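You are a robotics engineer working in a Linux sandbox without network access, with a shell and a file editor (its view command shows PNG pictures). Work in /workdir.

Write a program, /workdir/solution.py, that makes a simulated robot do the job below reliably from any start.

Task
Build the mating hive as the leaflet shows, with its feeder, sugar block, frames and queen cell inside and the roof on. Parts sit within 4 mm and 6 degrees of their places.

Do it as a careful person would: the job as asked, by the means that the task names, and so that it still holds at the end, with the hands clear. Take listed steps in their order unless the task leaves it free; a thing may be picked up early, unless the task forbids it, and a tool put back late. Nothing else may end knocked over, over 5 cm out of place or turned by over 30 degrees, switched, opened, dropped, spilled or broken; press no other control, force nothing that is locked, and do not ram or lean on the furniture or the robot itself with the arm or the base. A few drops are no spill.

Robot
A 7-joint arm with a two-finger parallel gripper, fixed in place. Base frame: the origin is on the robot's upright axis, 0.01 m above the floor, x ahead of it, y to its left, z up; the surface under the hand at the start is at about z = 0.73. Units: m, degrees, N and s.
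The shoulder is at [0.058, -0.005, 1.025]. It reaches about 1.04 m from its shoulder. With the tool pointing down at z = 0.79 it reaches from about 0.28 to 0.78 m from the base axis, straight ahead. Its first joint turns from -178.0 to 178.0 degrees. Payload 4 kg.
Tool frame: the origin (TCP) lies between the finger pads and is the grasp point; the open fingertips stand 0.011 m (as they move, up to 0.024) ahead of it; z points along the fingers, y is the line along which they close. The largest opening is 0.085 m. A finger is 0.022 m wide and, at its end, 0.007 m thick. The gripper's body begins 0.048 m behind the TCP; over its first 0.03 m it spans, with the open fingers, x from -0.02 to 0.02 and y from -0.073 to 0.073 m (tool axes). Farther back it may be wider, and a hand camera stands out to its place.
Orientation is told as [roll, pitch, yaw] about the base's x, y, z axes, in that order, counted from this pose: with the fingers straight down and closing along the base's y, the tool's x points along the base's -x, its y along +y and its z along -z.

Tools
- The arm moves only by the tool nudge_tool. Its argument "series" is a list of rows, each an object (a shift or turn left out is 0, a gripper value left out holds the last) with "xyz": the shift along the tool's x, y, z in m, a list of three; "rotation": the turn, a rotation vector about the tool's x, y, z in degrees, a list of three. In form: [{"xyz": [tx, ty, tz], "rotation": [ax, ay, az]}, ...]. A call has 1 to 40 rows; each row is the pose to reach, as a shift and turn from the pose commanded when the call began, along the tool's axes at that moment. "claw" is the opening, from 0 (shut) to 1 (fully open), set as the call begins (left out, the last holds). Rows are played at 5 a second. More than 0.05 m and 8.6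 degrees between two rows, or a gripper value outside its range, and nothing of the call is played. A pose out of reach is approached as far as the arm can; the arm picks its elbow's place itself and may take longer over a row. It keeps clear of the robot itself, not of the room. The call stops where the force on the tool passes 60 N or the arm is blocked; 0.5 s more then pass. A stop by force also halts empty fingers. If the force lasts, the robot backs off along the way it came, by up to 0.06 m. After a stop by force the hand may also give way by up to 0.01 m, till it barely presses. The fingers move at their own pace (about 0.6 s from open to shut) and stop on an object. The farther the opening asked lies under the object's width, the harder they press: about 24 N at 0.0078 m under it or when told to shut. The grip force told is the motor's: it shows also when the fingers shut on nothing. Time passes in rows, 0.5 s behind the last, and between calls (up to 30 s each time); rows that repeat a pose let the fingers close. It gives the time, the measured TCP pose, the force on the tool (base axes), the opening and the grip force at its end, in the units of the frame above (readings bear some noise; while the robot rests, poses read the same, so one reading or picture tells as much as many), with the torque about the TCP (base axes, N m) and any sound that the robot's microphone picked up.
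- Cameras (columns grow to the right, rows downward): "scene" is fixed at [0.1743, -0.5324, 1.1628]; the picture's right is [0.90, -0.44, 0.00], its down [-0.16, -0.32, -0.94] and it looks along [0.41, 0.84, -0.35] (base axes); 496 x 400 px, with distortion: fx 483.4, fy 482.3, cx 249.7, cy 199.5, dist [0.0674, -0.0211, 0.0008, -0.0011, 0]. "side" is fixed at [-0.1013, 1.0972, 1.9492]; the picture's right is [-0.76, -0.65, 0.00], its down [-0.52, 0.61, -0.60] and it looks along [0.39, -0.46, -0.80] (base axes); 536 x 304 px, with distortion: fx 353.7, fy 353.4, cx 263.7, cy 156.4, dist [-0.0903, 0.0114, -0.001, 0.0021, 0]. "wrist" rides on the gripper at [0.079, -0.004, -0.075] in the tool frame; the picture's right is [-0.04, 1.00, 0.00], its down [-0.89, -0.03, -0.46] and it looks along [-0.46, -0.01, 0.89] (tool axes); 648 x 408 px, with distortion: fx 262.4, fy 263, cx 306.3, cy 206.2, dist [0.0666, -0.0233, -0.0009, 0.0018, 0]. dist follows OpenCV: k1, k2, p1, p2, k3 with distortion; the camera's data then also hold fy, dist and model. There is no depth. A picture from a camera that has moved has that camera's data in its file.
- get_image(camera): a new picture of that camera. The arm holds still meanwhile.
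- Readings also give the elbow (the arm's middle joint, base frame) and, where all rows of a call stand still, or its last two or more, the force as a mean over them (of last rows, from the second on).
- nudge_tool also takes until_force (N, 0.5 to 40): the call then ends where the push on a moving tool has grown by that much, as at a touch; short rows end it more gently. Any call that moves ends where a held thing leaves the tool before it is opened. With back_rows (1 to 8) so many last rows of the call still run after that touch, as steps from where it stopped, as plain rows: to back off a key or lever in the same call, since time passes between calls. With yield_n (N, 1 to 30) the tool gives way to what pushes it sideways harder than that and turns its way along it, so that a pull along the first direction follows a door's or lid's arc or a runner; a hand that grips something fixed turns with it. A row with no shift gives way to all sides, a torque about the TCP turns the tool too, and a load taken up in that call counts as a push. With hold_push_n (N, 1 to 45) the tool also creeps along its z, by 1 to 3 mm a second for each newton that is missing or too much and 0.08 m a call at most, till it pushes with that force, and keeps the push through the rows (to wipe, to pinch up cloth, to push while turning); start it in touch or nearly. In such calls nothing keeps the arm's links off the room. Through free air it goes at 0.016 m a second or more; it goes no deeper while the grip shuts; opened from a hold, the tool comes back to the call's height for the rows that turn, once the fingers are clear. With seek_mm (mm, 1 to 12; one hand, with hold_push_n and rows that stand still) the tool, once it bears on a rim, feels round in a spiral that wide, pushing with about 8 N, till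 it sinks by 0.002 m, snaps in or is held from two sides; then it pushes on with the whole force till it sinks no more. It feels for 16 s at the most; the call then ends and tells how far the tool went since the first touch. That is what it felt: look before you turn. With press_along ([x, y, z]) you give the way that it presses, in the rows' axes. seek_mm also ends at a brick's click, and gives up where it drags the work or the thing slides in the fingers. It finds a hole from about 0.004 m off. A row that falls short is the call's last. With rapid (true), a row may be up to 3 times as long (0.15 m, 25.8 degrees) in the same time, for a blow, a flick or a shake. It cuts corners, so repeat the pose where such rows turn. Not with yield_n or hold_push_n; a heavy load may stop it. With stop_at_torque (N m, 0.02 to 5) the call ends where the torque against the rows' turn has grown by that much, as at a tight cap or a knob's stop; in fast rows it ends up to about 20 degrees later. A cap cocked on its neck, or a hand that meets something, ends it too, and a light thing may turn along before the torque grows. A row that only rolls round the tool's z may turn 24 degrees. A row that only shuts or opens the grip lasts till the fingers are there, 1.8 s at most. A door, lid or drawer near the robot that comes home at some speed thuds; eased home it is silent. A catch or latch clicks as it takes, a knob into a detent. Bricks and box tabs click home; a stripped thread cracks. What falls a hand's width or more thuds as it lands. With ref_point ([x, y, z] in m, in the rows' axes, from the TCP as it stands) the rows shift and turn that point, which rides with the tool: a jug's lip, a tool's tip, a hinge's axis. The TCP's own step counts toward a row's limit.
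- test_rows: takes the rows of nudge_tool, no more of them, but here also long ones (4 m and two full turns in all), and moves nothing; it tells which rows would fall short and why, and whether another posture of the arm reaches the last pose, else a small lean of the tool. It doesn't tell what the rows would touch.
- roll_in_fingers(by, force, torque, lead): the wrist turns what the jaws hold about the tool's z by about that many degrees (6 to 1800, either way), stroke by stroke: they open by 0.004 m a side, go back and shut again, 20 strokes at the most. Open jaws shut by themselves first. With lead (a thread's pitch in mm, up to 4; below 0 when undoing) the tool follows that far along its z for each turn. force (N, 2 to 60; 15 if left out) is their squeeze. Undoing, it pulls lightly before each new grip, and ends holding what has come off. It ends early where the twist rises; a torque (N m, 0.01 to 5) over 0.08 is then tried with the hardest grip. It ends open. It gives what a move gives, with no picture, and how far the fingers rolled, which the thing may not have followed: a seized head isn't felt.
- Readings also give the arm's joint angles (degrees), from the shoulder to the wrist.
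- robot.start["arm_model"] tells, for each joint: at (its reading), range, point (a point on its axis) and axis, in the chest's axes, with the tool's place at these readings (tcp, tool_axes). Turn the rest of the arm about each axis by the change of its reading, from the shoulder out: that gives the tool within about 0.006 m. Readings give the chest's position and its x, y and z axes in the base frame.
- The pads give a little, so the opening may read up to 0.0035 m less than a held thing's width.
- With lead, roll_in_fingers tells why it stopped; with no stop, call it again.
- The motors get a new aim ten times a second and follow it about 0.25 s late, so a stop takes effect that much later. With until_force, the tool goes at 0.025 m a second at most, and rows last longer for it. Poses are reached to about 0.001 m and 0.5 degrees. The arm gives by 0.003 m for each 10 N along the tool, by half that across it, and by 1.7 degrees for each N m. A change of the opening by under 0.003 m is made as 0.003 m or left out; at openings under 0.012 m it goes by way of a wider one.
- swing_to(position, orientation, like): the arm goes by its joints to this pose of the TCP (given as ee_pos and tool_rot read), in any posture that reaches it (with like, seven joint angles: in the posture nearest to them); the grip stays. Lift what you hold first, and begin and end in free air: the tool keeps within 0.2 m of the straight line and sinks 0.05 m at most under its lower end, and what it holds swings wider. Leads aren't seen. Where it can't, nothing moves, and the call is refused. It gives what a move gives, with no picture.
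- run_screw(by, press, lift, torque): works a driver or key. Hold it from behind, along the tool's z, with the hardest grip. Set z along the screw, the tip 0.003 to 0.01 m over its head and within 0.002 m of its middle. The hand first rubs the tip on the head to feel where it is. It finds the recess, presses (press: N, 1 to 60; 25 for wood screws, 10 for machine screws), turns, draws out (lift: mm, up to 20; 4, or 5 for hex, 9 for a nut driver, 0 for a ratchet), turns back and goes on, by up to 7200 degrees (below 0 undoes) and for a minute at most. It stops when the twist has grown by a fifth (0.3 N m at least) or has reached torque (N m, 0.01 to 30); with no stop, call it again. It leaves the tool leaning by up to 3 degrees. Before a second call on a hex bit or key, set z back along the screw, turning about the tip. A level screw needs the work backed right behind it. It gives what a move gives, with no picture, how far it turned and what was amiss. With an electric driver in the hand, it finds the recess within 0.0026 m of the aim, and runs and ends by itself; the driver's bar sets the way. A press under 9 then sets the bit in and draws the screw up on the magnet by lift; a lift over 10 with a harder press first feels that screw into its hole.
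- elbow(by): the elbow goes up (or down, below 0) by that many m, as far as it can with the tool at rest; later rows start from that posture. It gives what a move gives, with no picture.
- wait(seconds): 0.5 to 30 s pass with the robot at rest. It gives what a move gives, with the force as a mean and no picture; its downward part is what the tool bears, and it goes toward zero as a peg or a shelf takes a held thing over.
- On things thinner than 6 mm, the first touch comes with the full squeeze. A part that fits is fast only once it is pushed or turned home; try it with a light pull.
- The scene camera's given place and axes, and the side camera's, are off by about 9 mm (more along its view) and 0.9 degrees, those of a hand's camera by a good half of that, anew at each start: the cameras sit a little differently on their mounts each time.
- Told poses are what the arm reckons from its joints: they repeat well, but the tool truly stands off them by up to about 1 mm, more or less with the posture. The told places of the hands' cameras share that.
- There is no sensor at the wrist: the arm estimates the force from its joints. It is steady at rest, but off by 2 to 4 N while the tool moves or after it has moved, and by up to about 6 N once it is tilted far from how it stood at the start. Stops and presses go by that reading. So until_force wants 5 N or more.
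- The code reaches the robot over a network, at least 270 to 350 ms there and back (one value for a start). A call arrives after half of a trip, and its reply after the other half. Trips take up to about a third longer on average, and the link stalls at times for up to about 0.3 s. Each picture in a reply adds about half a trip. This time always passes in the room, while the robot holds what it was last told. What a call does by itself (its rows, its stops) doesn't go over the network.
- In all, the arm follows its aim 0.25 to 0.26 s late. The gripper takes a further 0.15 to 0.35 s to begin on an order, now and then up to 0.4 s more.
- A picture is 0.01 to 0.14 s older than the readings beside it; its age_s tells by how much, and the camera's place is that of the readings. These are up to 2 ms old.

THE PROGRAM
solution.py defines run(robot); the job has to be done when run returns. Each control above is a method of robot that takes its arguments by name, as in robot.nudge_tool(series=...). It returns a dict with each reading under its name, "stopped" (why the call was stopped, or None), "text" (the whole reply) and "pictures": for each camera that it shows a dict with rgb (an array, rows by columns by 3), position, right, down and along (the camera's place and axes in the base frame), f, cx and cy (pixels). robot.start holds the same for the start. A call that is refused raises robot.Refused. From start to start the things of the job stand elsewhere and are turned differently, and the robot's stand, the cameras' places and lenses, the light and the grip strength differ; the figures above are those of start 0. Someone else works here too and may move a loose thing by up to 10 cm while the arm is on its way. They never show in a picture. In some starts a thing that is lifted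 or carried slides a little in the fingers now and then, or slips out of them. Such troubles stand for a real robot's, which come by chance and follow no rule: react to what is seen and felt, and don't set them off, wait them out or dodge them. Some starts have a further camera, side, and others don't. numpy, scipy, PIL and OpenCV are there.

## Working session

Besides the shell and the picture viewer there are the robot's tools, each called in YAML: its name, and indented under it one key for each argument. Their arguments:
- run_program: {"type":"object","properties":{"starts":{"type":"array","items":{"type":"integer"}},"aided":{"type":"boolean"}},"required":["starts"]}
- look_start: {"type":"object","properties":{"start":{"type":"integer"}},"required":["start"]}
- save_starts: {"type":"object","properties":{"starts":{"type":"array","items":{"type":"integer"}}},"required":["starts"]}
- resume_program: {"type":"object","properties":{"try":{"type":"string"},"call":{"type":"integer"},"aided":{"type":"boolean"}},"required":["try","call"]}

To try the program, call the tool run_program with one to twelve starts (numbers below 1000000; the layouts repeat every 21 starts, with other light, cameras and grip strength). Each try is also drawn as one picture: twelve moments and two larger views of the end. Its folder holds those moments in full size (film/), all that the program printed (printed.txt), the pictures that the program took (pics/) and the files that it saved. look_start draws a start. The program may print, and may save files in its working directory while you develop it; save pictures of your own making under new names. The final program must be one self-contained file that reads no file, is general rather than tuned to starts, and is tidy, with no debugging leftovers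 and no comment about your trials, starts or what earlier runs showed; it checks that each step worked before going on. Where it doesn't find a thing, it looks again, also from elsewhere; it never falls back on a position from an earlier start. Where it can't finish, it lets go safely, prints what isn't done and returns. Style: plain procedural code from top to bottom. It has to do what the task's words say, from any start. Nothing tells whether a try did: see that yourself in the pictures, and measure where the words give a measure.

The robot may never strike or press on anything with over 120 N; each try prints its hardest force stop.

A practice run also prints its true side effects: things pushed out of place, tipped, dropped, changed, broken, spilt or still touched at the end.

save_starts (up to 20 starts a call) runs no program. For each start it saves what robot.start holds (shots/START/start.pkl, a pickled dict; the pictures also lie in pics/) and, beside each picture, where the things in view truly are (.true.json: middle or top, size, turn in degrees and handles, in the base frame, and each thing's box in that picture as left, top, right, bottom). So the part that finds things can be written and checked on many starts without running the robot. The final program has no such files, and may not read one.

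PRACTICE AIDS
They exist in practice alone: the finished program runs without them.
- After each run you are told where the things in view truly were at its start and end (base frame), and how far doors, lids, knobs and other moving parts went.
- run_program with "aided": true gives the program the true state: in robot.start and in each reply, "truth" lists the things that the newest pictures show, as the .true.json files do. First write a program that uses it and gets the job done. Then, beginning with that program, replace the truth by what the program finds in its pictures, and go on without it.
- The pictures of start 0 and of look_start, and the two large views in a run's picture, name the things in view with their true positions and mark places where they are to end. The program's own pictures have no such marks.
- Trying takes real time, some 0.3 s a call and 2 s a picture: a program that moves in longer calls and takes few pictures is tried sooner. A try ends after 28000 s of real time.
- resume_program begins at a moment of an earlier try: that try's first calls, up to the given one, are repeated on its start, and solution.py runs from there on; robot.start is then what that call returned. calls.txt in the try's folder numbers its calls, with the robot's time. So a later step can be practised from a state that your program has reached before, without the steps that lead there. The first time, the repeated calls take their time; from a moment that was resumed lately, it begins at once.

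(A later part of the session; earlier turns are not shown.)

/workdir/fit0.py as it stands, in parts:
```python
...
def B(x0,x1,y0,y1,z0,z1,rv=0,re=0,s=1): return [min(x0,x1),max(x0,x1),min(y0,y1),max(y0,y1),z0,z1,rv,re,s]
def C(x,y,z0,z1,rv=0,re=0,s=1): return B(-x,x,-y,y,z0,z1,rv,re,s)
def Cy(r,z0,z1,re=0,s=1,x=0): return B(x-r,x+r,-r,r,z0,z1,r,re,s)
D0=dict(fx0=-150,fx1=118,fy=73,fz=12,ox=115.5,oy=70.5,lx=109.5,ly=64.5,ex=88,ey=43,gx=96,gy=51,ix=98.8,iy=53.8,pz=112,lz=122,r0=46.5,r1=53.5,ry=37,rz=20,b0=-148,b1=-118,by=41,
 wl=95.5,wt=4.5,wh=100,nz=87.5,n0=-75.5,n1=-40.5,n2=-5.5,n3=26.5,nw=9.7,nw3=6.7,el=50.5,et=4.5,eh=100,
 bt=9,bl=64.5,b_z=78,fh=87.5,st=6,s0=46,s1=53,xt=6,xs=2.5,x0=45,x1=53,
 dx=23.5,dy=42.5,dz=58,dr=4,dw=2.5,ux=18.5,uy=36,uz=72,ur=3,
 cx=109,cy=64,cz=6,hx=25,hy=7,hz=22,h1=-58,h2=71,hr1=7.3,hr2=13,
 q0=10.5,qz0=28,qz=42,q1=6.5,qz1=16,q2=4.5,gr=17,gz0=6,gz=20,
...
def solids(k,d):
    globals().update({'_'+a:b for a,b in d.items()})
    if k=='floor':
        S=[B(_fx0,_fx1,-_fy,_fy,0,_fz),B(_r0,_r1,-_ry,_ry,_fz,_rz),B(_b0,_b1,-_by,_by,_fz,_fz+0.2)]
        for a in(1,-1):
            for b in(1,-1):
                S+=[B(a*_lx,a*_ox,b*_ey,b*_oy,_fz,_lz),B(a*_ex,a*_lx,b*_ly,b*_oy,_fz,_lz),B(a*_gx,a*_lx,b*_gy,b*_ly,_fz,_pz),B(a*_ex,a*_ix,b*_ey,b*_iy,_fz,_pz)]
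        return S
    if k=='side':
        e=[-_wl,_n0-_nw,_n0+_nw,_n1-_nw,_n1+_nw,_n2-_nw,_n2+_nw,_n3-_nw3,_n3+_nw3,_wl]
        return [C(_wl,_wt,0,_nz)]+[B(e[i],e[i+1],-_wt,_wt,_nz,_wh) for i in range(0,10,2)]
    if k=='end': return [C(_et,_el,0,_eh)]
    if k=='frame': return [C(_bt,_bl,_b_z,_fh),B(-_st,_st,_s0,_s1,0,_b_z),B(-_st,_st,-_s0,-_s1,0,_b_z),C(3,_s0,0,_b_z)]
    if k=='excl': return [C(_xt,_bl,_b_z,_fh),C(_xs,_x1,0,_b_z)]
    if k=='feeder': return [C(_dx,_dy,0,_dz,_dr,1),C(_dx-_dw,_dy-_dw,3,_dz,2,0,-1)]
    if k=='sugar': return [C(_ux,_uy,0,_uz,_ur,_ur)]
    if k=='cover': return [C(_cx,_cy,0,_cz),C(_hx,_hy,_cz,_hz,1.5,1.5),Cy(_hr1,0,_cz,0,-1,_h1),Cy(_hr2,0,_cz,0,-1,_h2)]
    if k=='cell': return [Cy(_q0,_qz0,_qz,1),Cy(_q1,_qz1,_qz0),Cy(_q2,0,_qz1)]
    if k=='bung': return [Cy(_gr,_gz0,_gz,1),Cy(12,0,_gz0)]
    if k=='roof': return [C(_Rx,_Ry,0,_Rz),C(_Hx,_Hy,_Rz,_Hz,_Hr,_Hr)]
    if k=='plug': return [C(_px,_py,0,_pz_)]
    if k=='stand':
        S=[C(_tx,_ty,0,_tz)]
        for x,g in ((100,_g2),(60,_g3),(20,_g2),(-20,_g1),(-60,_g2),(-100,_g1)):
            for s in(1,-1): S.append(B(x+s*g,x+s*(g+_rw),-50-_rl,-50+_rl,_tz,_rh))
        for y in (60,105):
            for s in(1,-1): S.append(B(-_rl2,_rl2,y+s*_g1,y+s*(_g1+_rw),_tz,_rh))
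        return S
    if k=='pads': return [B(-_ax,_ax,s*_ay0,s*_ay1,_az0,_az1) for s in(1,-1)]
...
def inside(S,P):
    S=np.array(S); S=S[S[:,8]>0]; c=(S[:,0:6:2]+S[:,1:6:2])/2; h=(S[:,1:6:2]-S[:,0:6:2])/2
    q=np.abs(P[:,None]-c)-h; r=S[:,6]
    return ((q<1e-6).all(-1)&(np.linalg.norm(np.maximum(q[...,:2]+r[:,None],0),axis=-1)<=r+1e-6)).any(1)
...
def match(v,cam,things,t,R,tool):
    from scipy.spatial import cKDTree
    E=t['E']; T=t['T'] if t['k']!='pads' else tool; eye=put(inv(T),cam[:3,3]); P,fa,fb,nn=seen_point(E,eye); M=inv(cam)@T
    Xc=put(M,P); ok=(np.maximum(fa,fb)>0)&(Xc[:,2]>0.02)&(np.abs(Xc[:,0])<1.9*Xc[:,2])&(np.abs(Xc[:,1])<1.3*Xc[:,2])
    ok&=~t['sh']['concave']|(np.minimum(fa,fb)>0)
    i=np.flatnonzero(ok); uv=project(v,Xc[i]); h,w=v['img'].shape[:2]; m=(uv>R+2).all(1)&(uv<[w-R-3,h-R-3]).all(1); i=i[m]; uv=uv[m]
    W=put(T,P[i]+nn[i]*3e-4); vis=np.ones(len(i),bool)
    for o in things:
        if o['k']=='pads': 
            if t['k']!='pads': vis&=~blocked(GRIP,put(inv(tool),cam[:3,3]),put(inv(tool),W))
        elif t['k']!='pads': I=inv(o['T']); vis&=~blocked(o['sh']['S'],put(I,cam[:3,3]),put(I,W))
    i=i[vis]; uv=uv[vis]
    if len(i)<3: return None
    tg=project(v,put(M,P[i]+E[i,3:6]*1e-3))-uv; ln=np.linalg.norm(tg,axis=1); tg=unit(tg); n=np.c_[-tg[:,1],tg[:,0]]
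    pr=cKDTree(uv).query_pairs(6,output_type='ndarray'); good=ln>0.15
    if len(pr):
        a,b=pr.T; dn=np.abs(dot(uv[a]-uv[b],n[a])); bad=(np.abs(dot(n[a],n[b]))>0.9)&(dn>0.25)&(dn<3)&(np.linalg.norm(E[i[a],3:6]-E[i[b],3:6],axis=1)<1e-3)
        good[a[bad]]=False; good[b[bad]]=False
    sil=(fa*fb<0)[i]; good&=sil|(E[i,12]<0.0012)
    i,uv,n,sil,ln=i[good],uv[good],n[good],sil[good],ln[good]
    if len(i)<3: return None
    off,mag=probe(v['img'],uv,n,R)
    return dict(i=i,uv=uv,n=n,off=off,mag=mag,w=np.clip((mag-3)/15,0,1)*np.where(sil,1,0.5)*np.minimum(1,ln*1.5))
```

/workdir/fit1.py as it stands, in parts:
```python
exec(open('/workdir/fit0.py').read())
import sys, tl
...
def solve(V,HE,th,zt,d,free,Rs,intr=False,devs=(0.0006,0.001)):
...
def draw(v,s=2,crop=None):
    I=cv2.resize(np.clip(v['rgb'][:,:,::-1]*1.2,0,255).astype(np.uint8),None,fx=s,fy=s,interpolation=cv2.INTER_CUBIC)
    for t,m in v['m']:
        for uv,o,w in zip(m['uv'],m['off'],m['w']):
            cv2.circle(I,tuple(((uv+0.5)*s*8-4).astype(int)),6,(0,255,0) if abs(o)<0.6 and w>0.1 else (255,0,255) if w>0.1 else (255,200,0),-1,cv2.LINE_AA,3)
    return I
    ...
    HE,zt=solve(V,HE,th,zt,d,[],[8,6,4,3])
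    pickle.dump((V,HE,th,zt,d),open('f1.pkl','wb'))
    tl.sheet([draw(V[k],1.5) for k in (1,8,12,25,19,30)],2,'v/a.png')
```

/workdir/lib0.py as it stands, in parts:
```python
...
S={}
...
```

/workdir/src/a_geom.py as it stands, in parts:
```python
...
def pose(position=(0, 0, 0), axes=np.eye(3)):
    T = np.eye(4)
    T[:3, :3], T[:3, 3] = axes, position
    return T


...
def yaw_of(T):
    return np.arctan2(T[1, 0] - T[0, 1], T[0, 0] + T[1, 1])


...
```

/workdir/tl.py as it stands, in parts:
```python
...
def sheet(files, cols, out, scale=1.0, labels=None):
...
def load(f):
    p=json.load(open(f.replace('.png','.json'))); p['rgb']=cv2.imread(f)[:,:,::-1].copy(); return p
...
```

View /workdir/v/a.png

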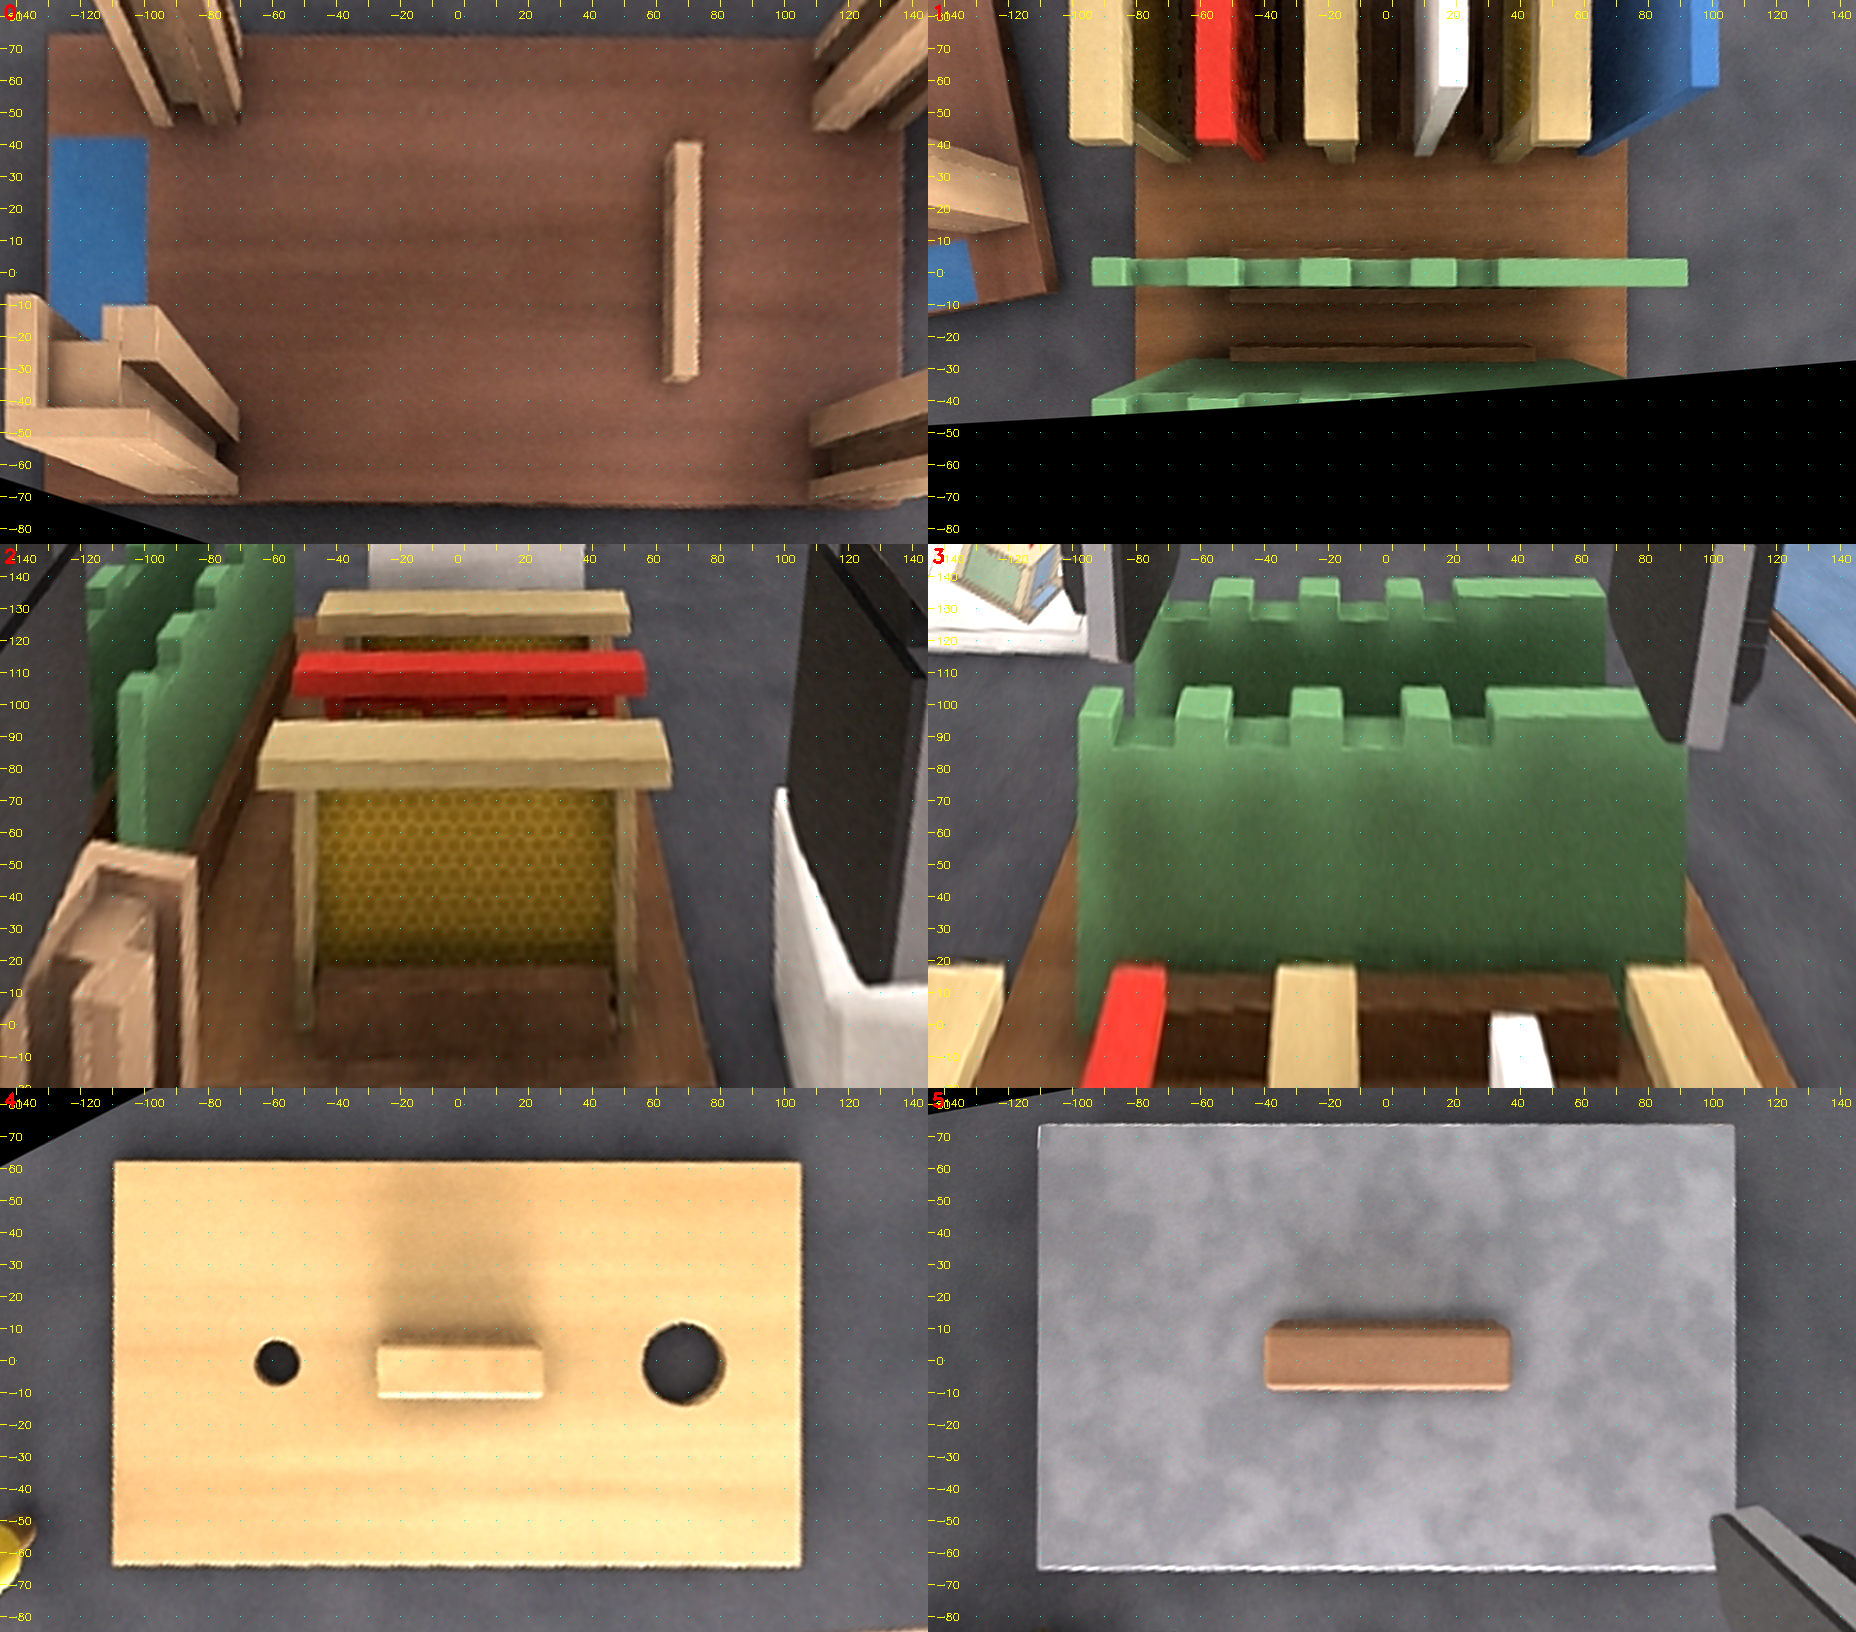

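```bash
cd /workdir; export OMP_NUM_THREADS=1 OPENBLAS_NUM_THREADS=1; sed -i 's/co=(1,)/co=1/' fit1.py; python3 - <<'E'
import re
s=open('/workdir/fit1.py').read()
s=s.replace("    pickle.dump((V,HE,th,zt,d),open('f1.pkl','wb'))","    free=[k for k in D0 if k not in ('ax','ay0','ay1','az0','az1','dr','ur','Hr')]\n    HE,zt=solve(V,HE,th,zt,d,free,[3,3,3,2,2,2,1.5,1.5])\n    pickle.dump((V,HE,th,zt,d),open('f1.pkl','wb'))")
open('/workdir/fit1.py','w').write(s)
E
time python3 fit1.py
```

```text
[ 76.53  -3.35 -81.02]
8 HE [ 76.33  -2.79 -81.86] zt 0.7399 [ 0. -0.  0.  0.] {'floor': 1.87, 'side': 1.49, 'frame': 3.0, 'excl': 2.54, 'feeder': 1.24, 'cover': 1.91, 'bung': 1.84, 'roof': 2.4, 'plug': 1.49, 'stand': 2.24, 'pads': 2.72, 'sugar': 1.58, 'cell': 1.62, 'end': 2.35}
6 HE [ 76.2   -2.5  -82.56] zt 0.7400 [ 0. -0.  0.  0.] {'floor': 1.21, 'side': 0.93, 'frame': 1.97, 'excl': 1.72, 'feeder': 0.79, 'cover': 0.78, 'bung': 0.86, 'roof': 1.62, 'plug': 0.74, 'stand': 1.81, 'pads': 1.87, 'sugar': 0.82, 'cell': 0.96, 'end': 1.64}
4 HE [ 76.11  -2.43 -82.91] zt 0.7400 [ 0. -0.  0.  0.] {'floor': 0.89, 'side': 0.73, 'frame': 1.43, 'excl': 1.23, 'feeder': 0.56, 'cover': 0.47, 'bung': 0.52, 'roof': 1.26, 'plug': 0.47, 'stand': 1.36, 'pads': 1.05, 'sugar': 0.59, 'cell': 0.6, 'end': 1.08}
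3 HE [ 76.13  -2.36 -83.18] zt 0.7399 [ 0. -0.  0.  0.] {'floor': 0.76, 'side': 0.65, 'frame': 1.14, 'excl': 1.0, 'feeder': 0.49, 'cover': 0.38, 'bung': 0.43, 'roof': 1.02, 'plug': 0.38, 'stand': 1.08, 'pads': 0.59, 'sugar': 0.52, 'cell': 0.5, 'end': 0.76}

3 HE [ 76.15  -2.34 -83.32] zt 0.7402 [ 0. -0. -0.  0.] {'floor': 0.67, 'side': 0.58, 'frame': 1.05, 'excl': 0.9, 'feeder': 0.42, 'cover': 0.27, 'bung': 0.37, 'roof': 0.97, 'plug': 0.29, 'stand': 1.07, 'pads': 0.52, 'sugar': 0.5, 'cell': 0.44, 'end': 0.69}
3 HE [ 76.18  -2.36 -83.5 ] zt 0.7404 [ 0. -0. -0.  0.] {'floor': 0.42, 'side': 0.43, 'frame': 0.85, 'excl': 0.65, 'feeder': 0.3, 'cover': 0.13, 'bung': 0.25, 'roof': 0.66, 'plug': 0.17, 'stand': 0.95, 'pads': 0.49, 'sugar': 0.39, 'cell': 0.32, 'end': 0.61}
3 HE [ 76.21  -2.42 -83.75] zt 0.7406 [ 0. -0. -0.  0.] {'floor': 0.25, 'side': 0.32, 'frame': 0.54, 'excl': 0.44, 'feeder': 0.27, 'cover': 0.11, 'bung': 0.23, 'roof': 0.49, 'plug': 0.15, 'stand': 0.88, 'pads': 0.42, 'sugar': 0.28, 'cell': 0.3, 'end': 0.61}
2 HE [ 76.21  -2.46 -83.85] zt 0.7407 [ 0. -0. -0.  0.] {'floor': 0.17, 'side': 0.21, 'frame': 0.29, 'excl': 0.22, 'feeder': 0.23, 'cover': 0.11, 'bung': 0.2, 'roof': 0.34, 'plug': 0.14, 'stand': 0.47, 'pads': 0.28, 'sugar': 0.21, 'cell': 0.25, 'end': 0.56}
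2 HE [ 76.21  -2.49 -83.88] zt 0.7407 [ 0. -0. -0.  0.] {'floor': 0.15, 'side': 0.17, 'frame': 0.2, 'excl': 0.17, 'feeder': 0.22, 'cover': 0.1, 'bung': 0.19, 'roof': 0.24, 'plug': 0.14, 'stand': 0.42, 'pads': 0.32, 'sugar': 0.19, 'cell': 0.24, 'end': 0.38}
2 HE [ 76.21  -2.51 -83.89] zt 0.7407 [ 0. -0. -0.  0.] {'floor': 0.14, 'side': 0.15, 'frame': 0.18, 'excl': 0.17, 'feeder': 0.21, 'cover': 0.1, 'bung': 0.18, 'roof': 0.18, 'plug': 0.15, 'stand': 0.35, 'pads': 0.36, 'sugar': 0.19, 'cell': 0.24, 'end': 0.28}
1.5 HE [ 76.2   -2.53 -83.87] zt 0.7407 [ 0. -0. -0.  0.] {'floor': 0.13, 'side': 0.14, 'frame': 0.15, 'excl': 0.14, 'feeder': 0.19, 'cover': 0.09, 'bung': 0.18, 'roof': 0.16, 'plug': 0.15, 'stand': 0.23, 'pads': 0.36, 'sugar': 0.17, 'cell': 0.24, 'end': 0.2}
1.5 HE [ 76.2   -2.53 -83.86] zt 0.7407 [ 0. -0. -0.  0.] {'floor': 0.13, 'side': 0.14, 'frame': 0.14, 'excl': 0.14, 'feeder': 0.19, 'cover': 0.09, 'bung': 0.18, 'roof': 0.16, 'plug': 0.14, 'stand': 0.19, 'pads': 0.35, 'sugar': 0.16, 'cell': 0.24, 'end': 0.19}
fx0=-149.02(0.13) fx1=117.82(0.08) fy=72.62(0.05) fz=14.37(0.10) ox=115.79(0.06) oy=70.90(0.04) lx=110.01(0.06) ly=65.12(0.05) ex=88.88(0.05) ey=43.97(0.03) gx=95.78(0.08) gy=50.95(0.09) ix=99.64(0.06) iy=54.74(0.05) pz=114.56(0.12) lz=120.64(0.10) r0=46.91(0.23) r1=52.37(0.13) ry=36.82(0.37) rz=20.23(0.25) b0=-148.09(0.38) b1=-117.59(0.09) by=40.16(0.09) wl=95.15(0.09) wt=4.50(0.03) wh=97.77(0.12) nz=87.88(0.13) n0=-75.01(0.13) n1=-39.14(0.14) n2=-3.35(0.17) n3=27.84(0.16) nw=10.00(0.07) nw3=6.75(0.15) el=50.16(0.08) et=4.46(0.04) eh=98.11(0.12) bt=8.90(0.02) bl=64.33(0.06) b_z=76.76(0.10) fh=85.63(0.09) st=6.23(0.07) s0=47.69(0.06) s1=53.56(0.06) xt=5.93(0.03) xs=2.36(0.14) x0=45.00(0.50) x1=53.26(0.18) dx=23.38(0.04) dy=42.28(0.05) dz=56.88(0.12) dw=2.79(0.06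) ux=18.36(0.05) uy=35.73(0.08) uz=70.07(0.16) cx=108.78(0.12) cy=63.86(0.06) cz=5.39(0.11) hx=24.93(0.19) hy=7.56(0.12) hz=21.22(0.29) h1=-56.99(0.14) h2=71.79(0.14) hr1=7.09(0.08) hr2=13.07(0.08) q0=10.51(0.06) qz0=26.81(0.17) qz=41.54(0.15) q1=6.29(0.24) qz1=15.67(0.40) q2=4.53(0.25) gr=16.86(0.05) gz0=4.58(0.40) gz=19.44(0.11) Rx=123.70(0.10) Ry=78.89(0.07) Rz=39.82(0.09) Hx=37.95(0.22) Hy=9.20(0.13) Hz=64.21(0.17) tx=123.06(0.11) ty=124.63(0.10) tz=6.32(0.13) rl=39.71(0.21) rl2=70.97(0.23) rh=28.07(0.17) rw=6.58(0.08) g1=5.76(0.09) g2=6.55(0.09) g3=2.58(0.14) px=41.79(0.05) py=21.91(0.05) pz_=33.19(0.10)
real	0m58.756s
user	0m57.998s
sys	0m0.295s
```

```bash
cd /workdir; export OMP_NUM_THREADS=1 OPENBLAS_NUM_THREADS=1; cat > fit2.py <<'E'
from fit1 import *
import fit1
V,HE,th,zt,d=pickle.load(open('f1.pkl','rb'))
print(np.array([v['dev'][:3]*1e3 for v in V]).T, np.degrees([v['dev'][3:] for v in V]).T)
free=[k for k in D0 if k not in ('ax','ay0','ay1','az0','az1','dr','ur','Hr')]
HE,zt=solve(V,HE,th,zt,d,free,[2,2,1.5,1.5,1.5],intr=True)
print(np.array([v['dev'][:3]*1e3 for v in V]).std(0), np.degrees([v['dev'][3:] for v in V]).std(0))
for t in th: print(t['k'],t['T'][:3,3]*1e3,round(np.degrees(yaw_of(t['T'])),1))
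tl.sheet([draw(V[k],1.5) for k in (1,8,12,25,19,30)],2,'v/a.png')
pickle.dump((V,HE,th,zt,d),open('f2.pkl','wb'))
E
python3 fit2.py
```

```text
[[ 0.13 -0.11 -0.11  0.29  0.54  0.21  0.16  0.13  0.04 -0.47 -0.18 -0.07 -0.09 -0.16  0.06 -0.13 -0.06  0.34  0.42  0.15  0.13  0.31 -0.21 -0.2   0.13  0.22  0.14
  -0.05 -0.34 -0.55 -0.41 -0.18 -0.11]
 [ 0.24 -0.05 -0.24  0.03 -0.1   0.28  0.12  0.22  0.31  0.02 -0.16  0.08 -0.09  0.01  0.02 -0.31  0.42  0.28 -0.32  0.42  0.47 -0.11 -0.21 -0.26  0.27 -0.27 -0.3
  -0.25 -0.08  0.04 -0.53 -0.3   0.35]
 [-0.21 -0.36  0.02  0.1   0.48 -0.1   0.3  -0.27 -0.13 -0.21 -0.33 -0.36 -0.49 -0.05  0.35 -0.35 -0.28 -0.32  0.14 -0.62 -0.38  0.32  0.32  0.55 -0.17 -0.1   0.33
   0.79  0.52  0.68 -0.03 -0.48  0.34]] [[ 0.06  0.06  0.15  0.05  0.04  0.03  0.05  0.04  0.05  0.03  0.02  0.05  0.11  0.05  0.06  0.07  0.05  0.01 -0.01  0.06  0.04  0.05 -0.   -0.01  0.04  0.02 -0.02
   0.02  0.01 -0.02  0.02 -0.03 -0.  ]
 [ 0.   -0.04 -0.04 -0.03 -0.06 -0.02 -0.03 -0.02 -0.02 -0.   -0.03 -0.01 -0.02 -0.01  0.01 -0.03  0.   -0.01 -0.05 -0.   -0.01 -0.02 -0.   -0.05 -0.01  0.01 -0.02
  -0.06  0.01 -0.02 -0.03  0.03 -0.01]
 [ 0.    0.01  0.01  0.04 -0.    0.01  0.05  0.01 -0.01 -0.03  0.04  0.04  0.01 -0.01 -0.01  0.03  0.   -0.03 -0.   -0.02 -0.01  0.   -0.03  0.01  0.01 -0.05 -0.
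  -0.01 -0.01  0.01 -0.01 -0.    0.08]]
2 HE [ 76.21  -2.65 -83.84] zt 0.7407 [ 0.01 -0.25 -0.12 -0.  ] {'floor': 0.13, 'side': 0.14, 'frame': 0.15, 'excl': 0.13, 'feeder': 0.2, 'cover': 0.09, 'bung': 0.18, 'roof': 0.16, 'plug': 0.14, 'stand': 0.2, 'pads': 0.35, 'sugar': 0.16, 'cell': 0.25, 'end': 0.19}
2 HE [ 76.21  -2.69 -83.83] zt 0.7406 [ 0.01 -0.35 -0.18 -0.01] {'floor': 0.13, 'side': 0.14, 'frame': 0.14, 'excl': 0.13, 'feeder': 0.19, 'cover': 0.09, 'bung': 0.17, 'roof': 0.16, 'plug': 0.14, 'stand': 0.18, 'pads': 0.39, 'sugar': 0.16, 'cell': 0.25, 'end': 0.17}
1.5 HE [ 76.21  -2.71 -83.83] zt 0.7406 [ 0.01 -0.39 -0.2  -0.01] {'floor': 0.12, 'side': 0.14, 'frame': 0.13, 'excl': 0.13, 'feeder': 0.19, 'cover': 0.09, 'bung': 0.17, 'roof': 0.15, 'plug': 0.14, 'stand': 0.17, 'pads': 0.42, 'sugar': 0.16, 'cell': 0.24, 'end': 0.16}
1.5 HE [ 76.21  -2.72 -83.82] zt 0.7406 [ 0.01 -0.41 -0.22 -0.01] {'floor': 0.12, 'side': 0.14, 'frame': 0.13, 'excl': 0.13, 'feeder': 0.18, 'cover': 0.09, 'bung': 0.17, 'roof': 0.16, 'plug': 0.13, 'stand': 0.17, 'pads': 0.44, 'sugar': 0.15, 'cell': 0.24, 'end': 0.16}
1.5 HE [ 76.21  -2.73 -83.82] zt 0.7406 [ 0.01 -0.42 -0.22 -0.01] {'floor': 0.12, 'side': 0.14, 'frame': 0.13, 'excl': 0.13, 'feeder': 0.18, 'cover': 0.09, 'bung': 0.17, 'roof': 0.16, 'plug': 0.13, 'stand': 0.17, 'pads': 0.44, 'sugar': 0.15, 'cell': 0.23, 'end': 0.15}
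fx0=-148.97(0.13) fx1=117.78(0.08) fy=72.61(0.05) fz=14.51(0.10) ox=115.77(0.06) oy=70.90(0.04) lx=109.98(0.06) ly=65.13(0.05) ex=88.87(0.05) ey=43.98(0.03) gx=95.77(0.08) gy=50.96(0.09) ix=99.62(0.06) iy=54.72(0.05) pz=114.69(0.12) lz=120.74(0.11) r0=47.19(0.17) r1=52.42(0.12) ry=36.89(0.38) rz=20.04(0.24) b0=-148.28(0.31) b1=-117.58(0.09) by=40.14(0.09) wl=95.07(0.08) wt=4.50(0.03) wh=97.81(0.12) nz=87.97(0.13) n0=-74.91(0.12) n1=-39.03(0.13) n2=-3.20(0.16) n3=27.89(0.15) nw=9.98(0.07) nw3=6.77(0.13) el=50.09(0.08) et=4.46(0.04) eh=98.21(0.12) bt=8.89(0.02) bl=64.27(0.06) b_z=76.87(0.10) fh=85.74(0.09) st=6.27(0.05) s0=47.73(0.06) s1=53.51(0.06) xt=5.94(0.03) xs=2.27(0.13) x0=45.00(0.50) x1=53.30(0.17) dx=23.39(0.04) dy=42.26(0.05) dz=56.90(0.12) dw=2.79(0.06) ux=18.34(0.05) uy=35.80(0.07) uz=70.22(0.15) cx=108.78(0.12) cy=63.86(0.06) cz=5.41(0.11) hx=24.83(0.18) hy=7.78(0.11) hz=21.04(0.29) h1=-56.97(0.13) h2=71.82(0.14) hr1=7.11(0.08) hr2=13.09(0.08) q0=10.51(0.06) qz0=26.82(0.18) qz=41.57(0.15) q1=6.17(0.22) qz1=15.62(0.39) q2=4.49(0.25) gr=16.88(0.05) gz0=4.68(0.38) gz=19.46(0.11) Rx=123.72(0.10) Ry=78.86(0.07) Rz=39.78(0.09) Hx=38.45(0.17) Hy=9.14(0.13) Hz=64.29(0.16) tx=123.09(0.10) ty=124.58(0.10) tz=6.47(0.13) rl=39.75(0.21) rl2=71.10(0.21) rh=28.10(0.17) rw=6.56(0.08) g1=5.79(0.08) g2=6.58(0.09) g3=2.55(0.13) px=41.79(0.05) py=21.91(0.05) pz_=33.25(0.10)
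[0.24 0.26 0.35] [0.03 0.02 0.03]
floor [544.64 189.58 740.63] -163.4
side [642.64 461.49 748.63] 96.0
side [687.33 466.18 748.63] 96.0
end [522.52 551.18 748.63] 95.8
end [531.22 469.84 748.63] -84.0
frame [526.78 510.59 748.63] 97.4
frame [535.43 430.08 748.63] -83.9
frame [543.76 350.69 748.63] 96.0
excl [539.67 390.37 748.63] 96.0
feeder [396.51  74.52 740.63] -3.3
sugar [430.84 312.86 740.63] -165.8
cover [ 480.27 -285.48  740.63] -87.1
cell [ 420.26 -150.09  740.63] -37.3
bung [440.42 -44.73 768.63] -92.5
roof [ 669.9  -140.69  740.63] -69.0
plug [456.38 -53.09 740.63] 152.3
stand [582.6  456.3  740.63] -84.0
pads [  0.     0.   740.63] 0.0
```

View /workdir/v/a.png

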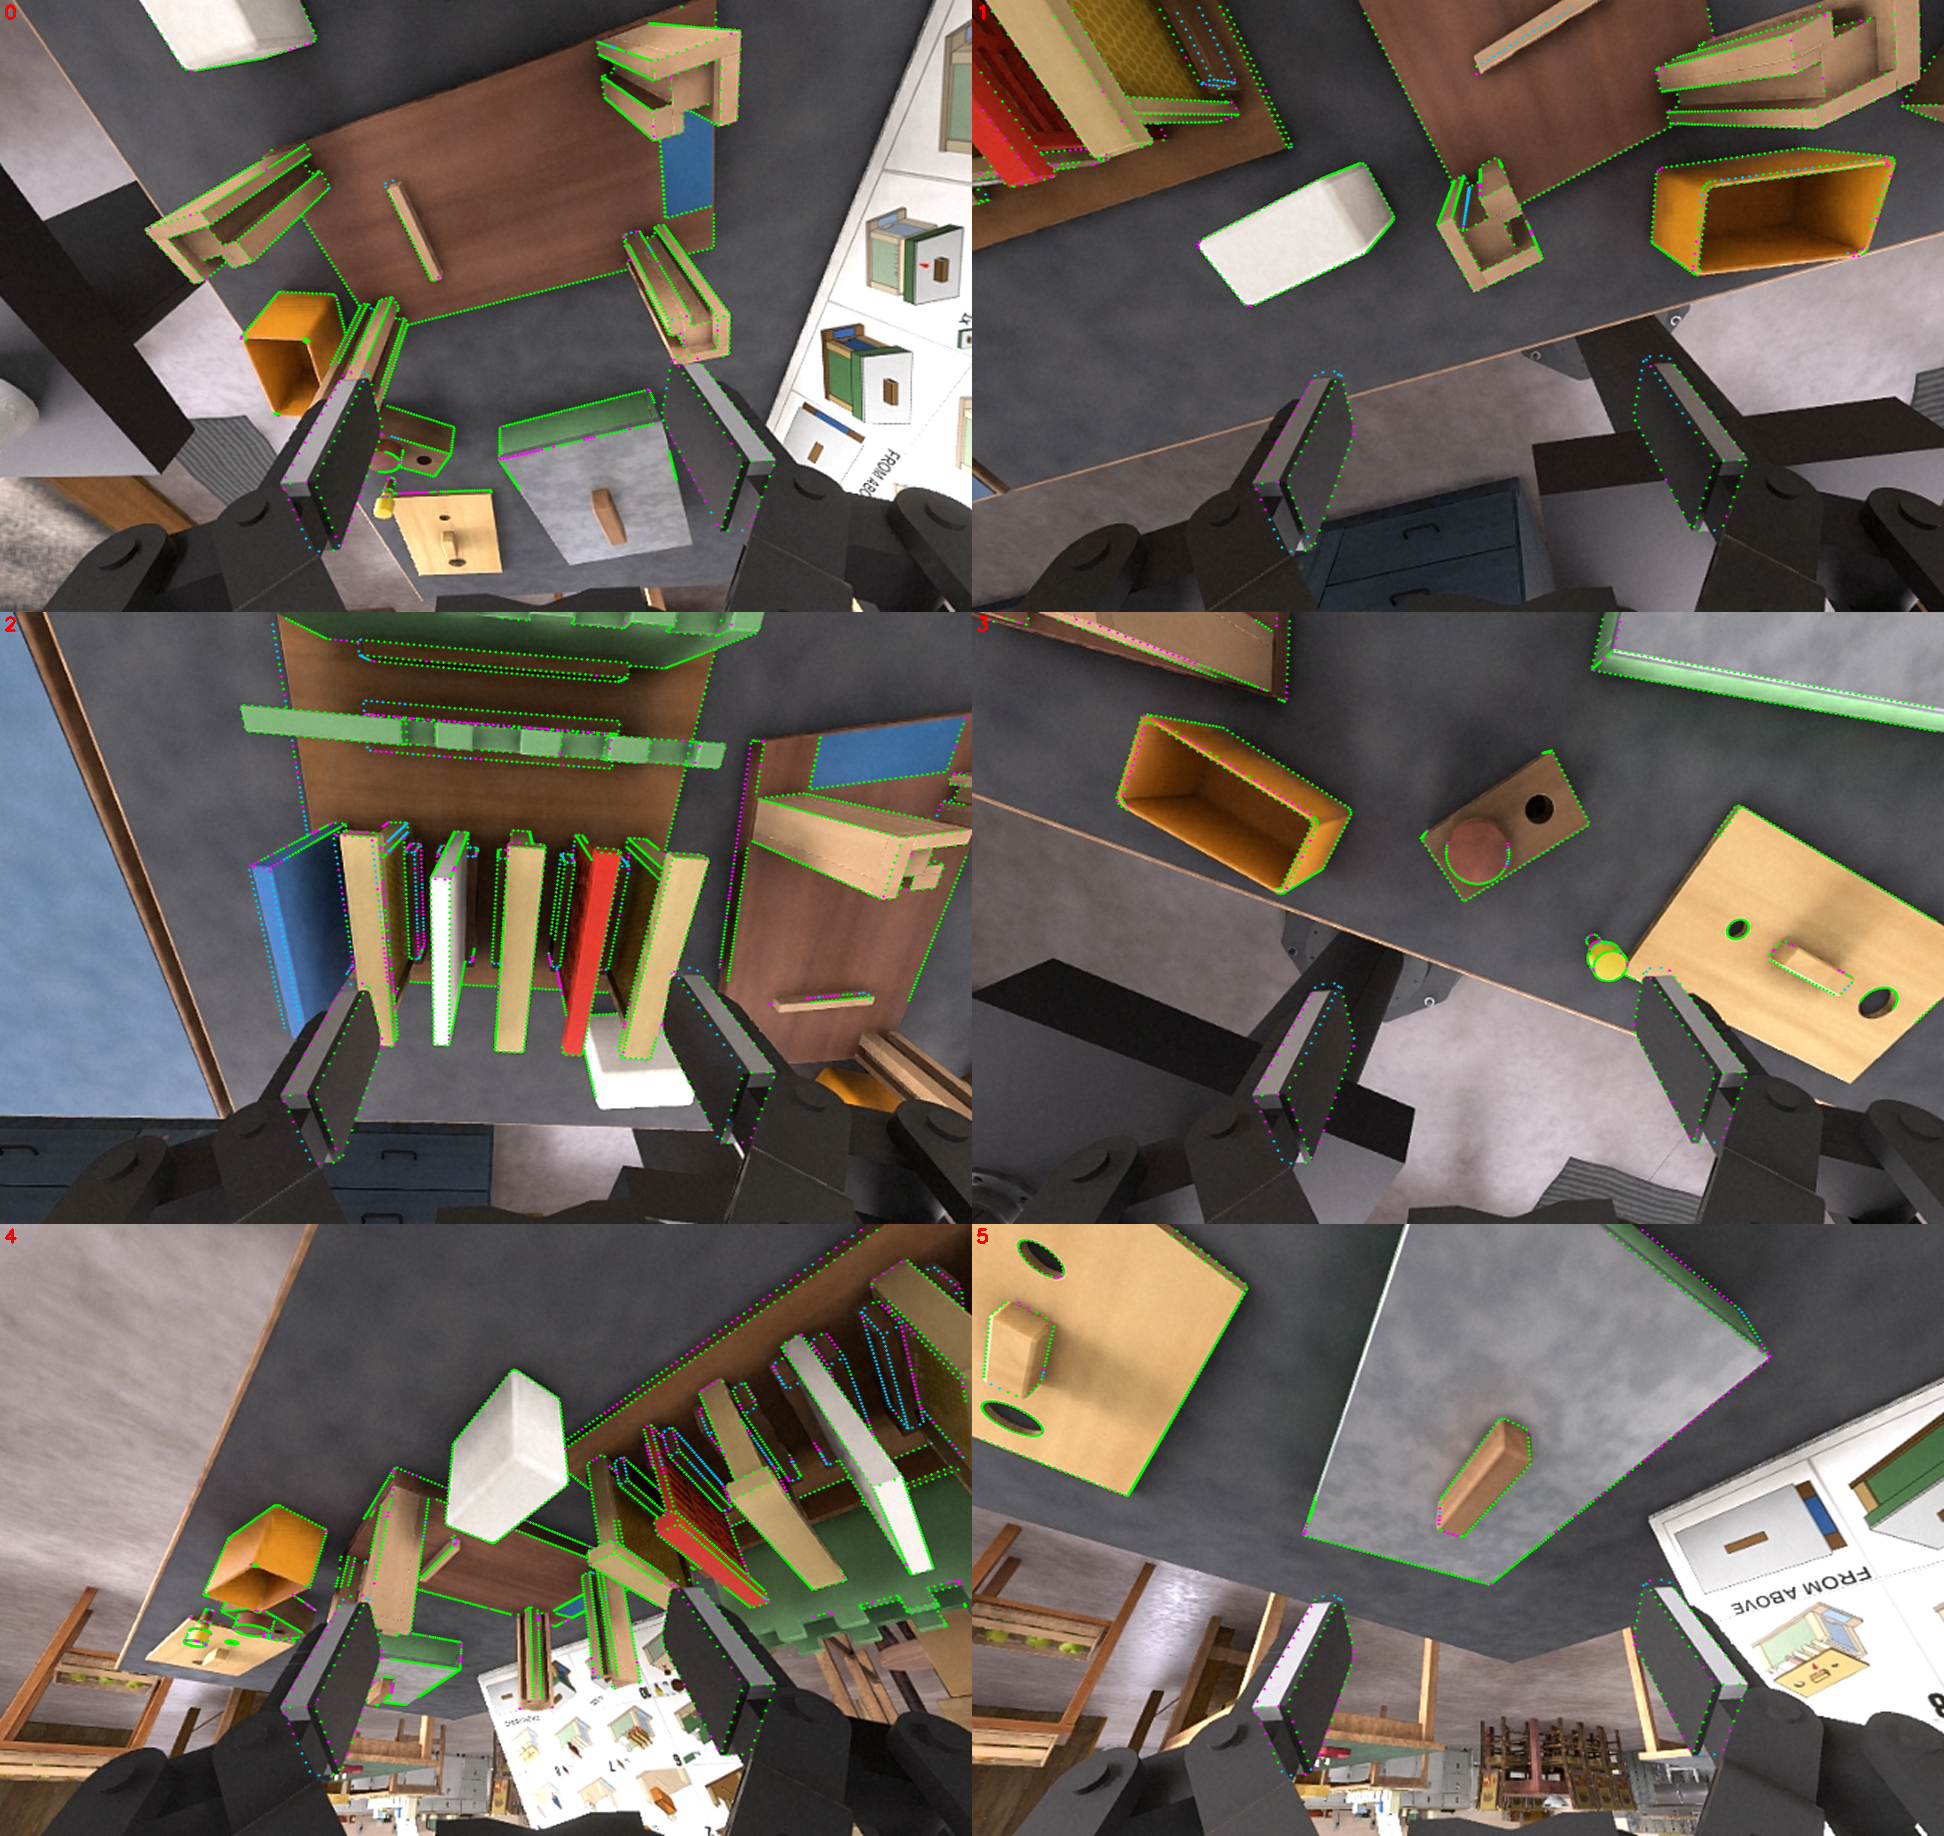

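```bash
cd /workdir; export OMP_NUM_THREADS=1 OPENBLAS_NUM_THREADS=1; python3 - <<'E'
s=open('/workdir/fit0.py').read()
s=s.replace(" ax=11,"," rF=0.5,rP=0.3,rW=0.7,rE=0.7,rB=0.5,rC=0.5,rR=0.5,rT=0.5,rq=0.9,rg=0.9,rd=0.9,Rm=2,ax=11,")
s=s.replace("S=[B(_fx0,_fx1,-_fy,_fy,0,_fz)","S=[B(_fx0,_fx1,-_fy,_fy,0,_fz,_rF,_rF)")
s=s.replace("S+=[B(a*_lx,a*_ox,b*_ey,b*_oy,_fz,_lz),B(a*_ex,a*_lx,b*_ly,b*_oy,_fz,_lz),B(a*_gx,a*_lx,b*_gy,b*_ly,_fz,_pz),B(a*_ex,a*_ix,b*_ey,b*_iy,_fz,_pz)]","S+=[B(a*_lx,a*_ox,b*_ey,b*_oy,_fz,_lz,_rP,_rP),B(a*_ex,a*_lx,b*_ly,b*_oy,_fz,_lz,_rP,_rP),B(a*_gx,a*_lx,b*_gy,b*_ly,_fz,_pz,_rP,_rP),B(a*_ex,a*_ix,b*_ey,b*_iy,_fz,_pz,_rP,_rP)]")
s=s.replace("[C(_wl,_wt,0,_nz)]+[B(e[i],e[i+1],-_wt,_wt,_nz,_wh)","[C(_wl,_wt,0,_nz,_rW,_rW)]+[B(e[i],e[i+1],-_wt,_wt,_nz,_wh,_rW,_rW)")
s=s.replace("C(_et,_el,0,_eh)","C(_et,_el,0,_eh,_rE,_rE)").replace("C(_bt,_bl,_b_z,_fh)","C(_bt,_bl,_b_z,_fh,_rB,_rB)").replace("C(_xt,_bl,_b_z,_fh)","C(_xt,_bl,_b_z,_fh,_rB,_rB)")
s=s.replace("C(_cx,_cy,0,_cz)","C(_cx,_cy,0,_cz,_rC,_rC)").replace("C(_Rx,_Ry,0,_Rz)","C(_Rx,_Ry,0,_Rz,_rR,_rR)").replace("C(_tx,_ty,0,_tz)","C(_tx,_ty,0,_tz,_rT,_rT)")
s=s.replace("Cy(_q0,_qz0,_qz,1)","Cy(_q0,_qz0,_qz,_rq)").replace("Cy(_gr,_gz0,_gz,1)","Cy(_gr,_gz0,_gz,_rg)").replace("_dz,_dr,1)","_dz,_dr,_rd)")
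s=s.replace("q=np.abs(P[:,None]-c)-h; r=S[:,6]","q=np.abs(P[:,None]-c)-h; r=S[:,6]*(S[:,6]>1.9)")
s=s.replace("good&=sil|(E[i,12]<0.0012)","good&=sil|(E[i,12]<0.0018)")
open('/workdir/fit0.py','w').write(s)
E
cat > fit2.py <<'E'
from fit1 import *
import fit1
V,HE,th,zt,d=pickle.load(open('f2.pkl','rb'))
for k,v in D0.items(): d.setdefault(k,v)
for v,l in zip(V,pickle.load(open('runs/005_start8/log.pkl','rb'))):
    for k in ('f','fy','dist'): v[k]=l['w'][k]
    v['cx']=l['w']['cx']-0.5; v['cy']=l['w']['cy']-0.5
zt-=0.001
for k in ('fz','pz','rz','qz0','qz1','gz0','Rz','rh'): d[k]+=1.2
for k in ('nz','b_z'): d[k]+=2
fixed=dict(lz=122,wh=100,eh=100,fh=87.6,dz=58,uz=72,hz=22,qz=42,gz=20,Hz=65,tz=8,pz_=34,cz=6,az0=-26.5,az1=11,ax=11,ay0=42.6,ay1=49,x0=45)
d.update(fixed); d['hy']=7; d['r0']=46;d['r1']=52
for t in th: t['T'][2,3]=zt+t['lift']
th[3]['T']=th[4]['T']@pose([-0.08,0,0]); th[5]['T']=th[6]['T']@pose([-0.08,0,0])
free=[k for k in D0 if k not in fixed]
HE,zt=solve(V,HE,th,zt,d,free,[3,3,3,2.5,2.5,2,2,2,1.5,1.5,1.5])
print(np.array([v['dev'][:3]*1e3 for v in V]).std(0), np.degrees([v['dev'][3:] for v in V]).std(0))
pickle.dump((V,HE,th,zt,d),open('f3.pkl','wb'))
E
python3 fit2.py | tail -4
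cat > t.py <<'E'
from fit1 import *
V,HE,th,zt,d=pickle.load(open('f3.pkl','rb'))
def cr(k,x,y,s=45,z=7):
    I=draw(V[k],z); return cv2.copyMakeBorder(I,s*z,s*z,s*z,s*z,0)[y*z:(y+2*s)*z,x*z:(x+2*s)*z]
tl.sheet([cr(23,335,160),cr(5,65,245),cr(24,335,155),cr(5,335,145),cr(1,280,150),cr(8,215,290)],3,'v/a.png')
E
python3 t.py
```

```text
1.5 HE [ 76.23  -2.76 -84.1 ] zt 0.7398 [-0.  0.  0.  0.] {'floor': 0.12, 'side': 0.16, 'frame': 0.11, 'excl': 0.14, 'feeder': 0.17, 'cover': 0.09, 'bung': 0.18, 'roof': 0.14, 'plug': 0.15, 'stand': 0.19, 'pads': 0.55, 'sugar': 0.11, 'cell': 0.21, 'end': 0.1}
1.5 HE [ 76.23  -2.76 -84.08] zt 0.7398 [-0.  0.  0.  0.] {'floor': 0.12, 'side': 0.16, 'frame': 0.11, 'excl': 0.14, 'feeder': 0.17, 'cover': 0.09, 'bung': 0.18, 'roof': 0.14, 'plug': 0.15, 'stand': 0.18, 'pads': 0.54, 'sugar': 0.11, 'cell': 0.21, 'end': 0.1}
fx0=-149.50(0.13) fx1=118.02(0.09) fy=72.92(0.06) fz=16.19(0.10) ox=115.88(0.06) oy=70.98(0.04) lx=109.97(0.06) ly=65.11(0.05) ex=88.82(0.05) ey=43.95(0.04) gx=95.76(0.08) gy=50.91(0.09) ix=99.71(0.06) iy=54.79(0.05) pz=115.97(0.09) r0=46.64(0.24) r1=51.39(0.14) ry=35.92(0.28) rz=22.38(0.24) b0=-148.09(0.23) b1=-117.54(0.10) by=40.07(0.09) wl=95.23(0.09) wt=4.79(0.07) nz=89.94(0.10) n0=-74.75(0.14) n1=-38.79(0.16) n2=-3.01(0.19) n3=27.97(0.17) nw=9.66(0.10) nw3=6.58(0.16) el=50.31(0.08) et=4.61(0.05) bt=9.10(0.04) bl=64.46(0.06) b_z=77.88(0.09) st=6.29(0.05) s0=47.76(0.05) s1=53.49(0.06) xt=6.18(0.05) xs=2.20(0.12) x1=53.28(0.16) dx=23.58(0.06) dy=42.65(0.08) dr=5.16(0.23) dw=2.91(0.07) ux=18.56(0.06) uy=36.09(0.09) ur=4.50(0.19) cx=109.11(0.14) cy=64.06(0.08) hx=25.07(0.18) hy=6.77(0.08) h1=-57.17(0.14) h2=71.83(0.14) hr1=7.18(0.08) hr2=13.12(0.08) q0=10.51(0.07) qz0=27.54(0.19) q1=6.19(0.23) qz1=17.16(0.37) q2=4.99(0.20) gr=16.87(0.02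) gz0=5.59(0.34) Rx=124.18(0.11) Ry=79.37(0.08) Rz=41.00(0.14) Hx=39.10(0.18) Hy=9.46(0.13) Hr=2.51(0.31) tx=122.31(0.09) ty=124.92(0.11) rl=39.98(0.18) rl2=70.08(0.21) rh=29.42(0.13) rw=6.50(0.07) g1=5.91(0.06) g2=7.43(0.08) g3=3.27(0.12) px=41.80(0.05) py=21.85(0.04) rF=1.73(0.21) rP=0.27(0.11) rW=1.38(0.21) rE=0.91(0.19) rB=1.14(0.13) rC=0.44(0.22) rR=2.11(0.19) rT=1.01(0.21) rq=0.76(0.26) rg=0.83(0.11) rd=2.36(0.21) Rm=2.00(0.50)
[0.23 0.37 0.33] [0.05 0.02 0.03]
```

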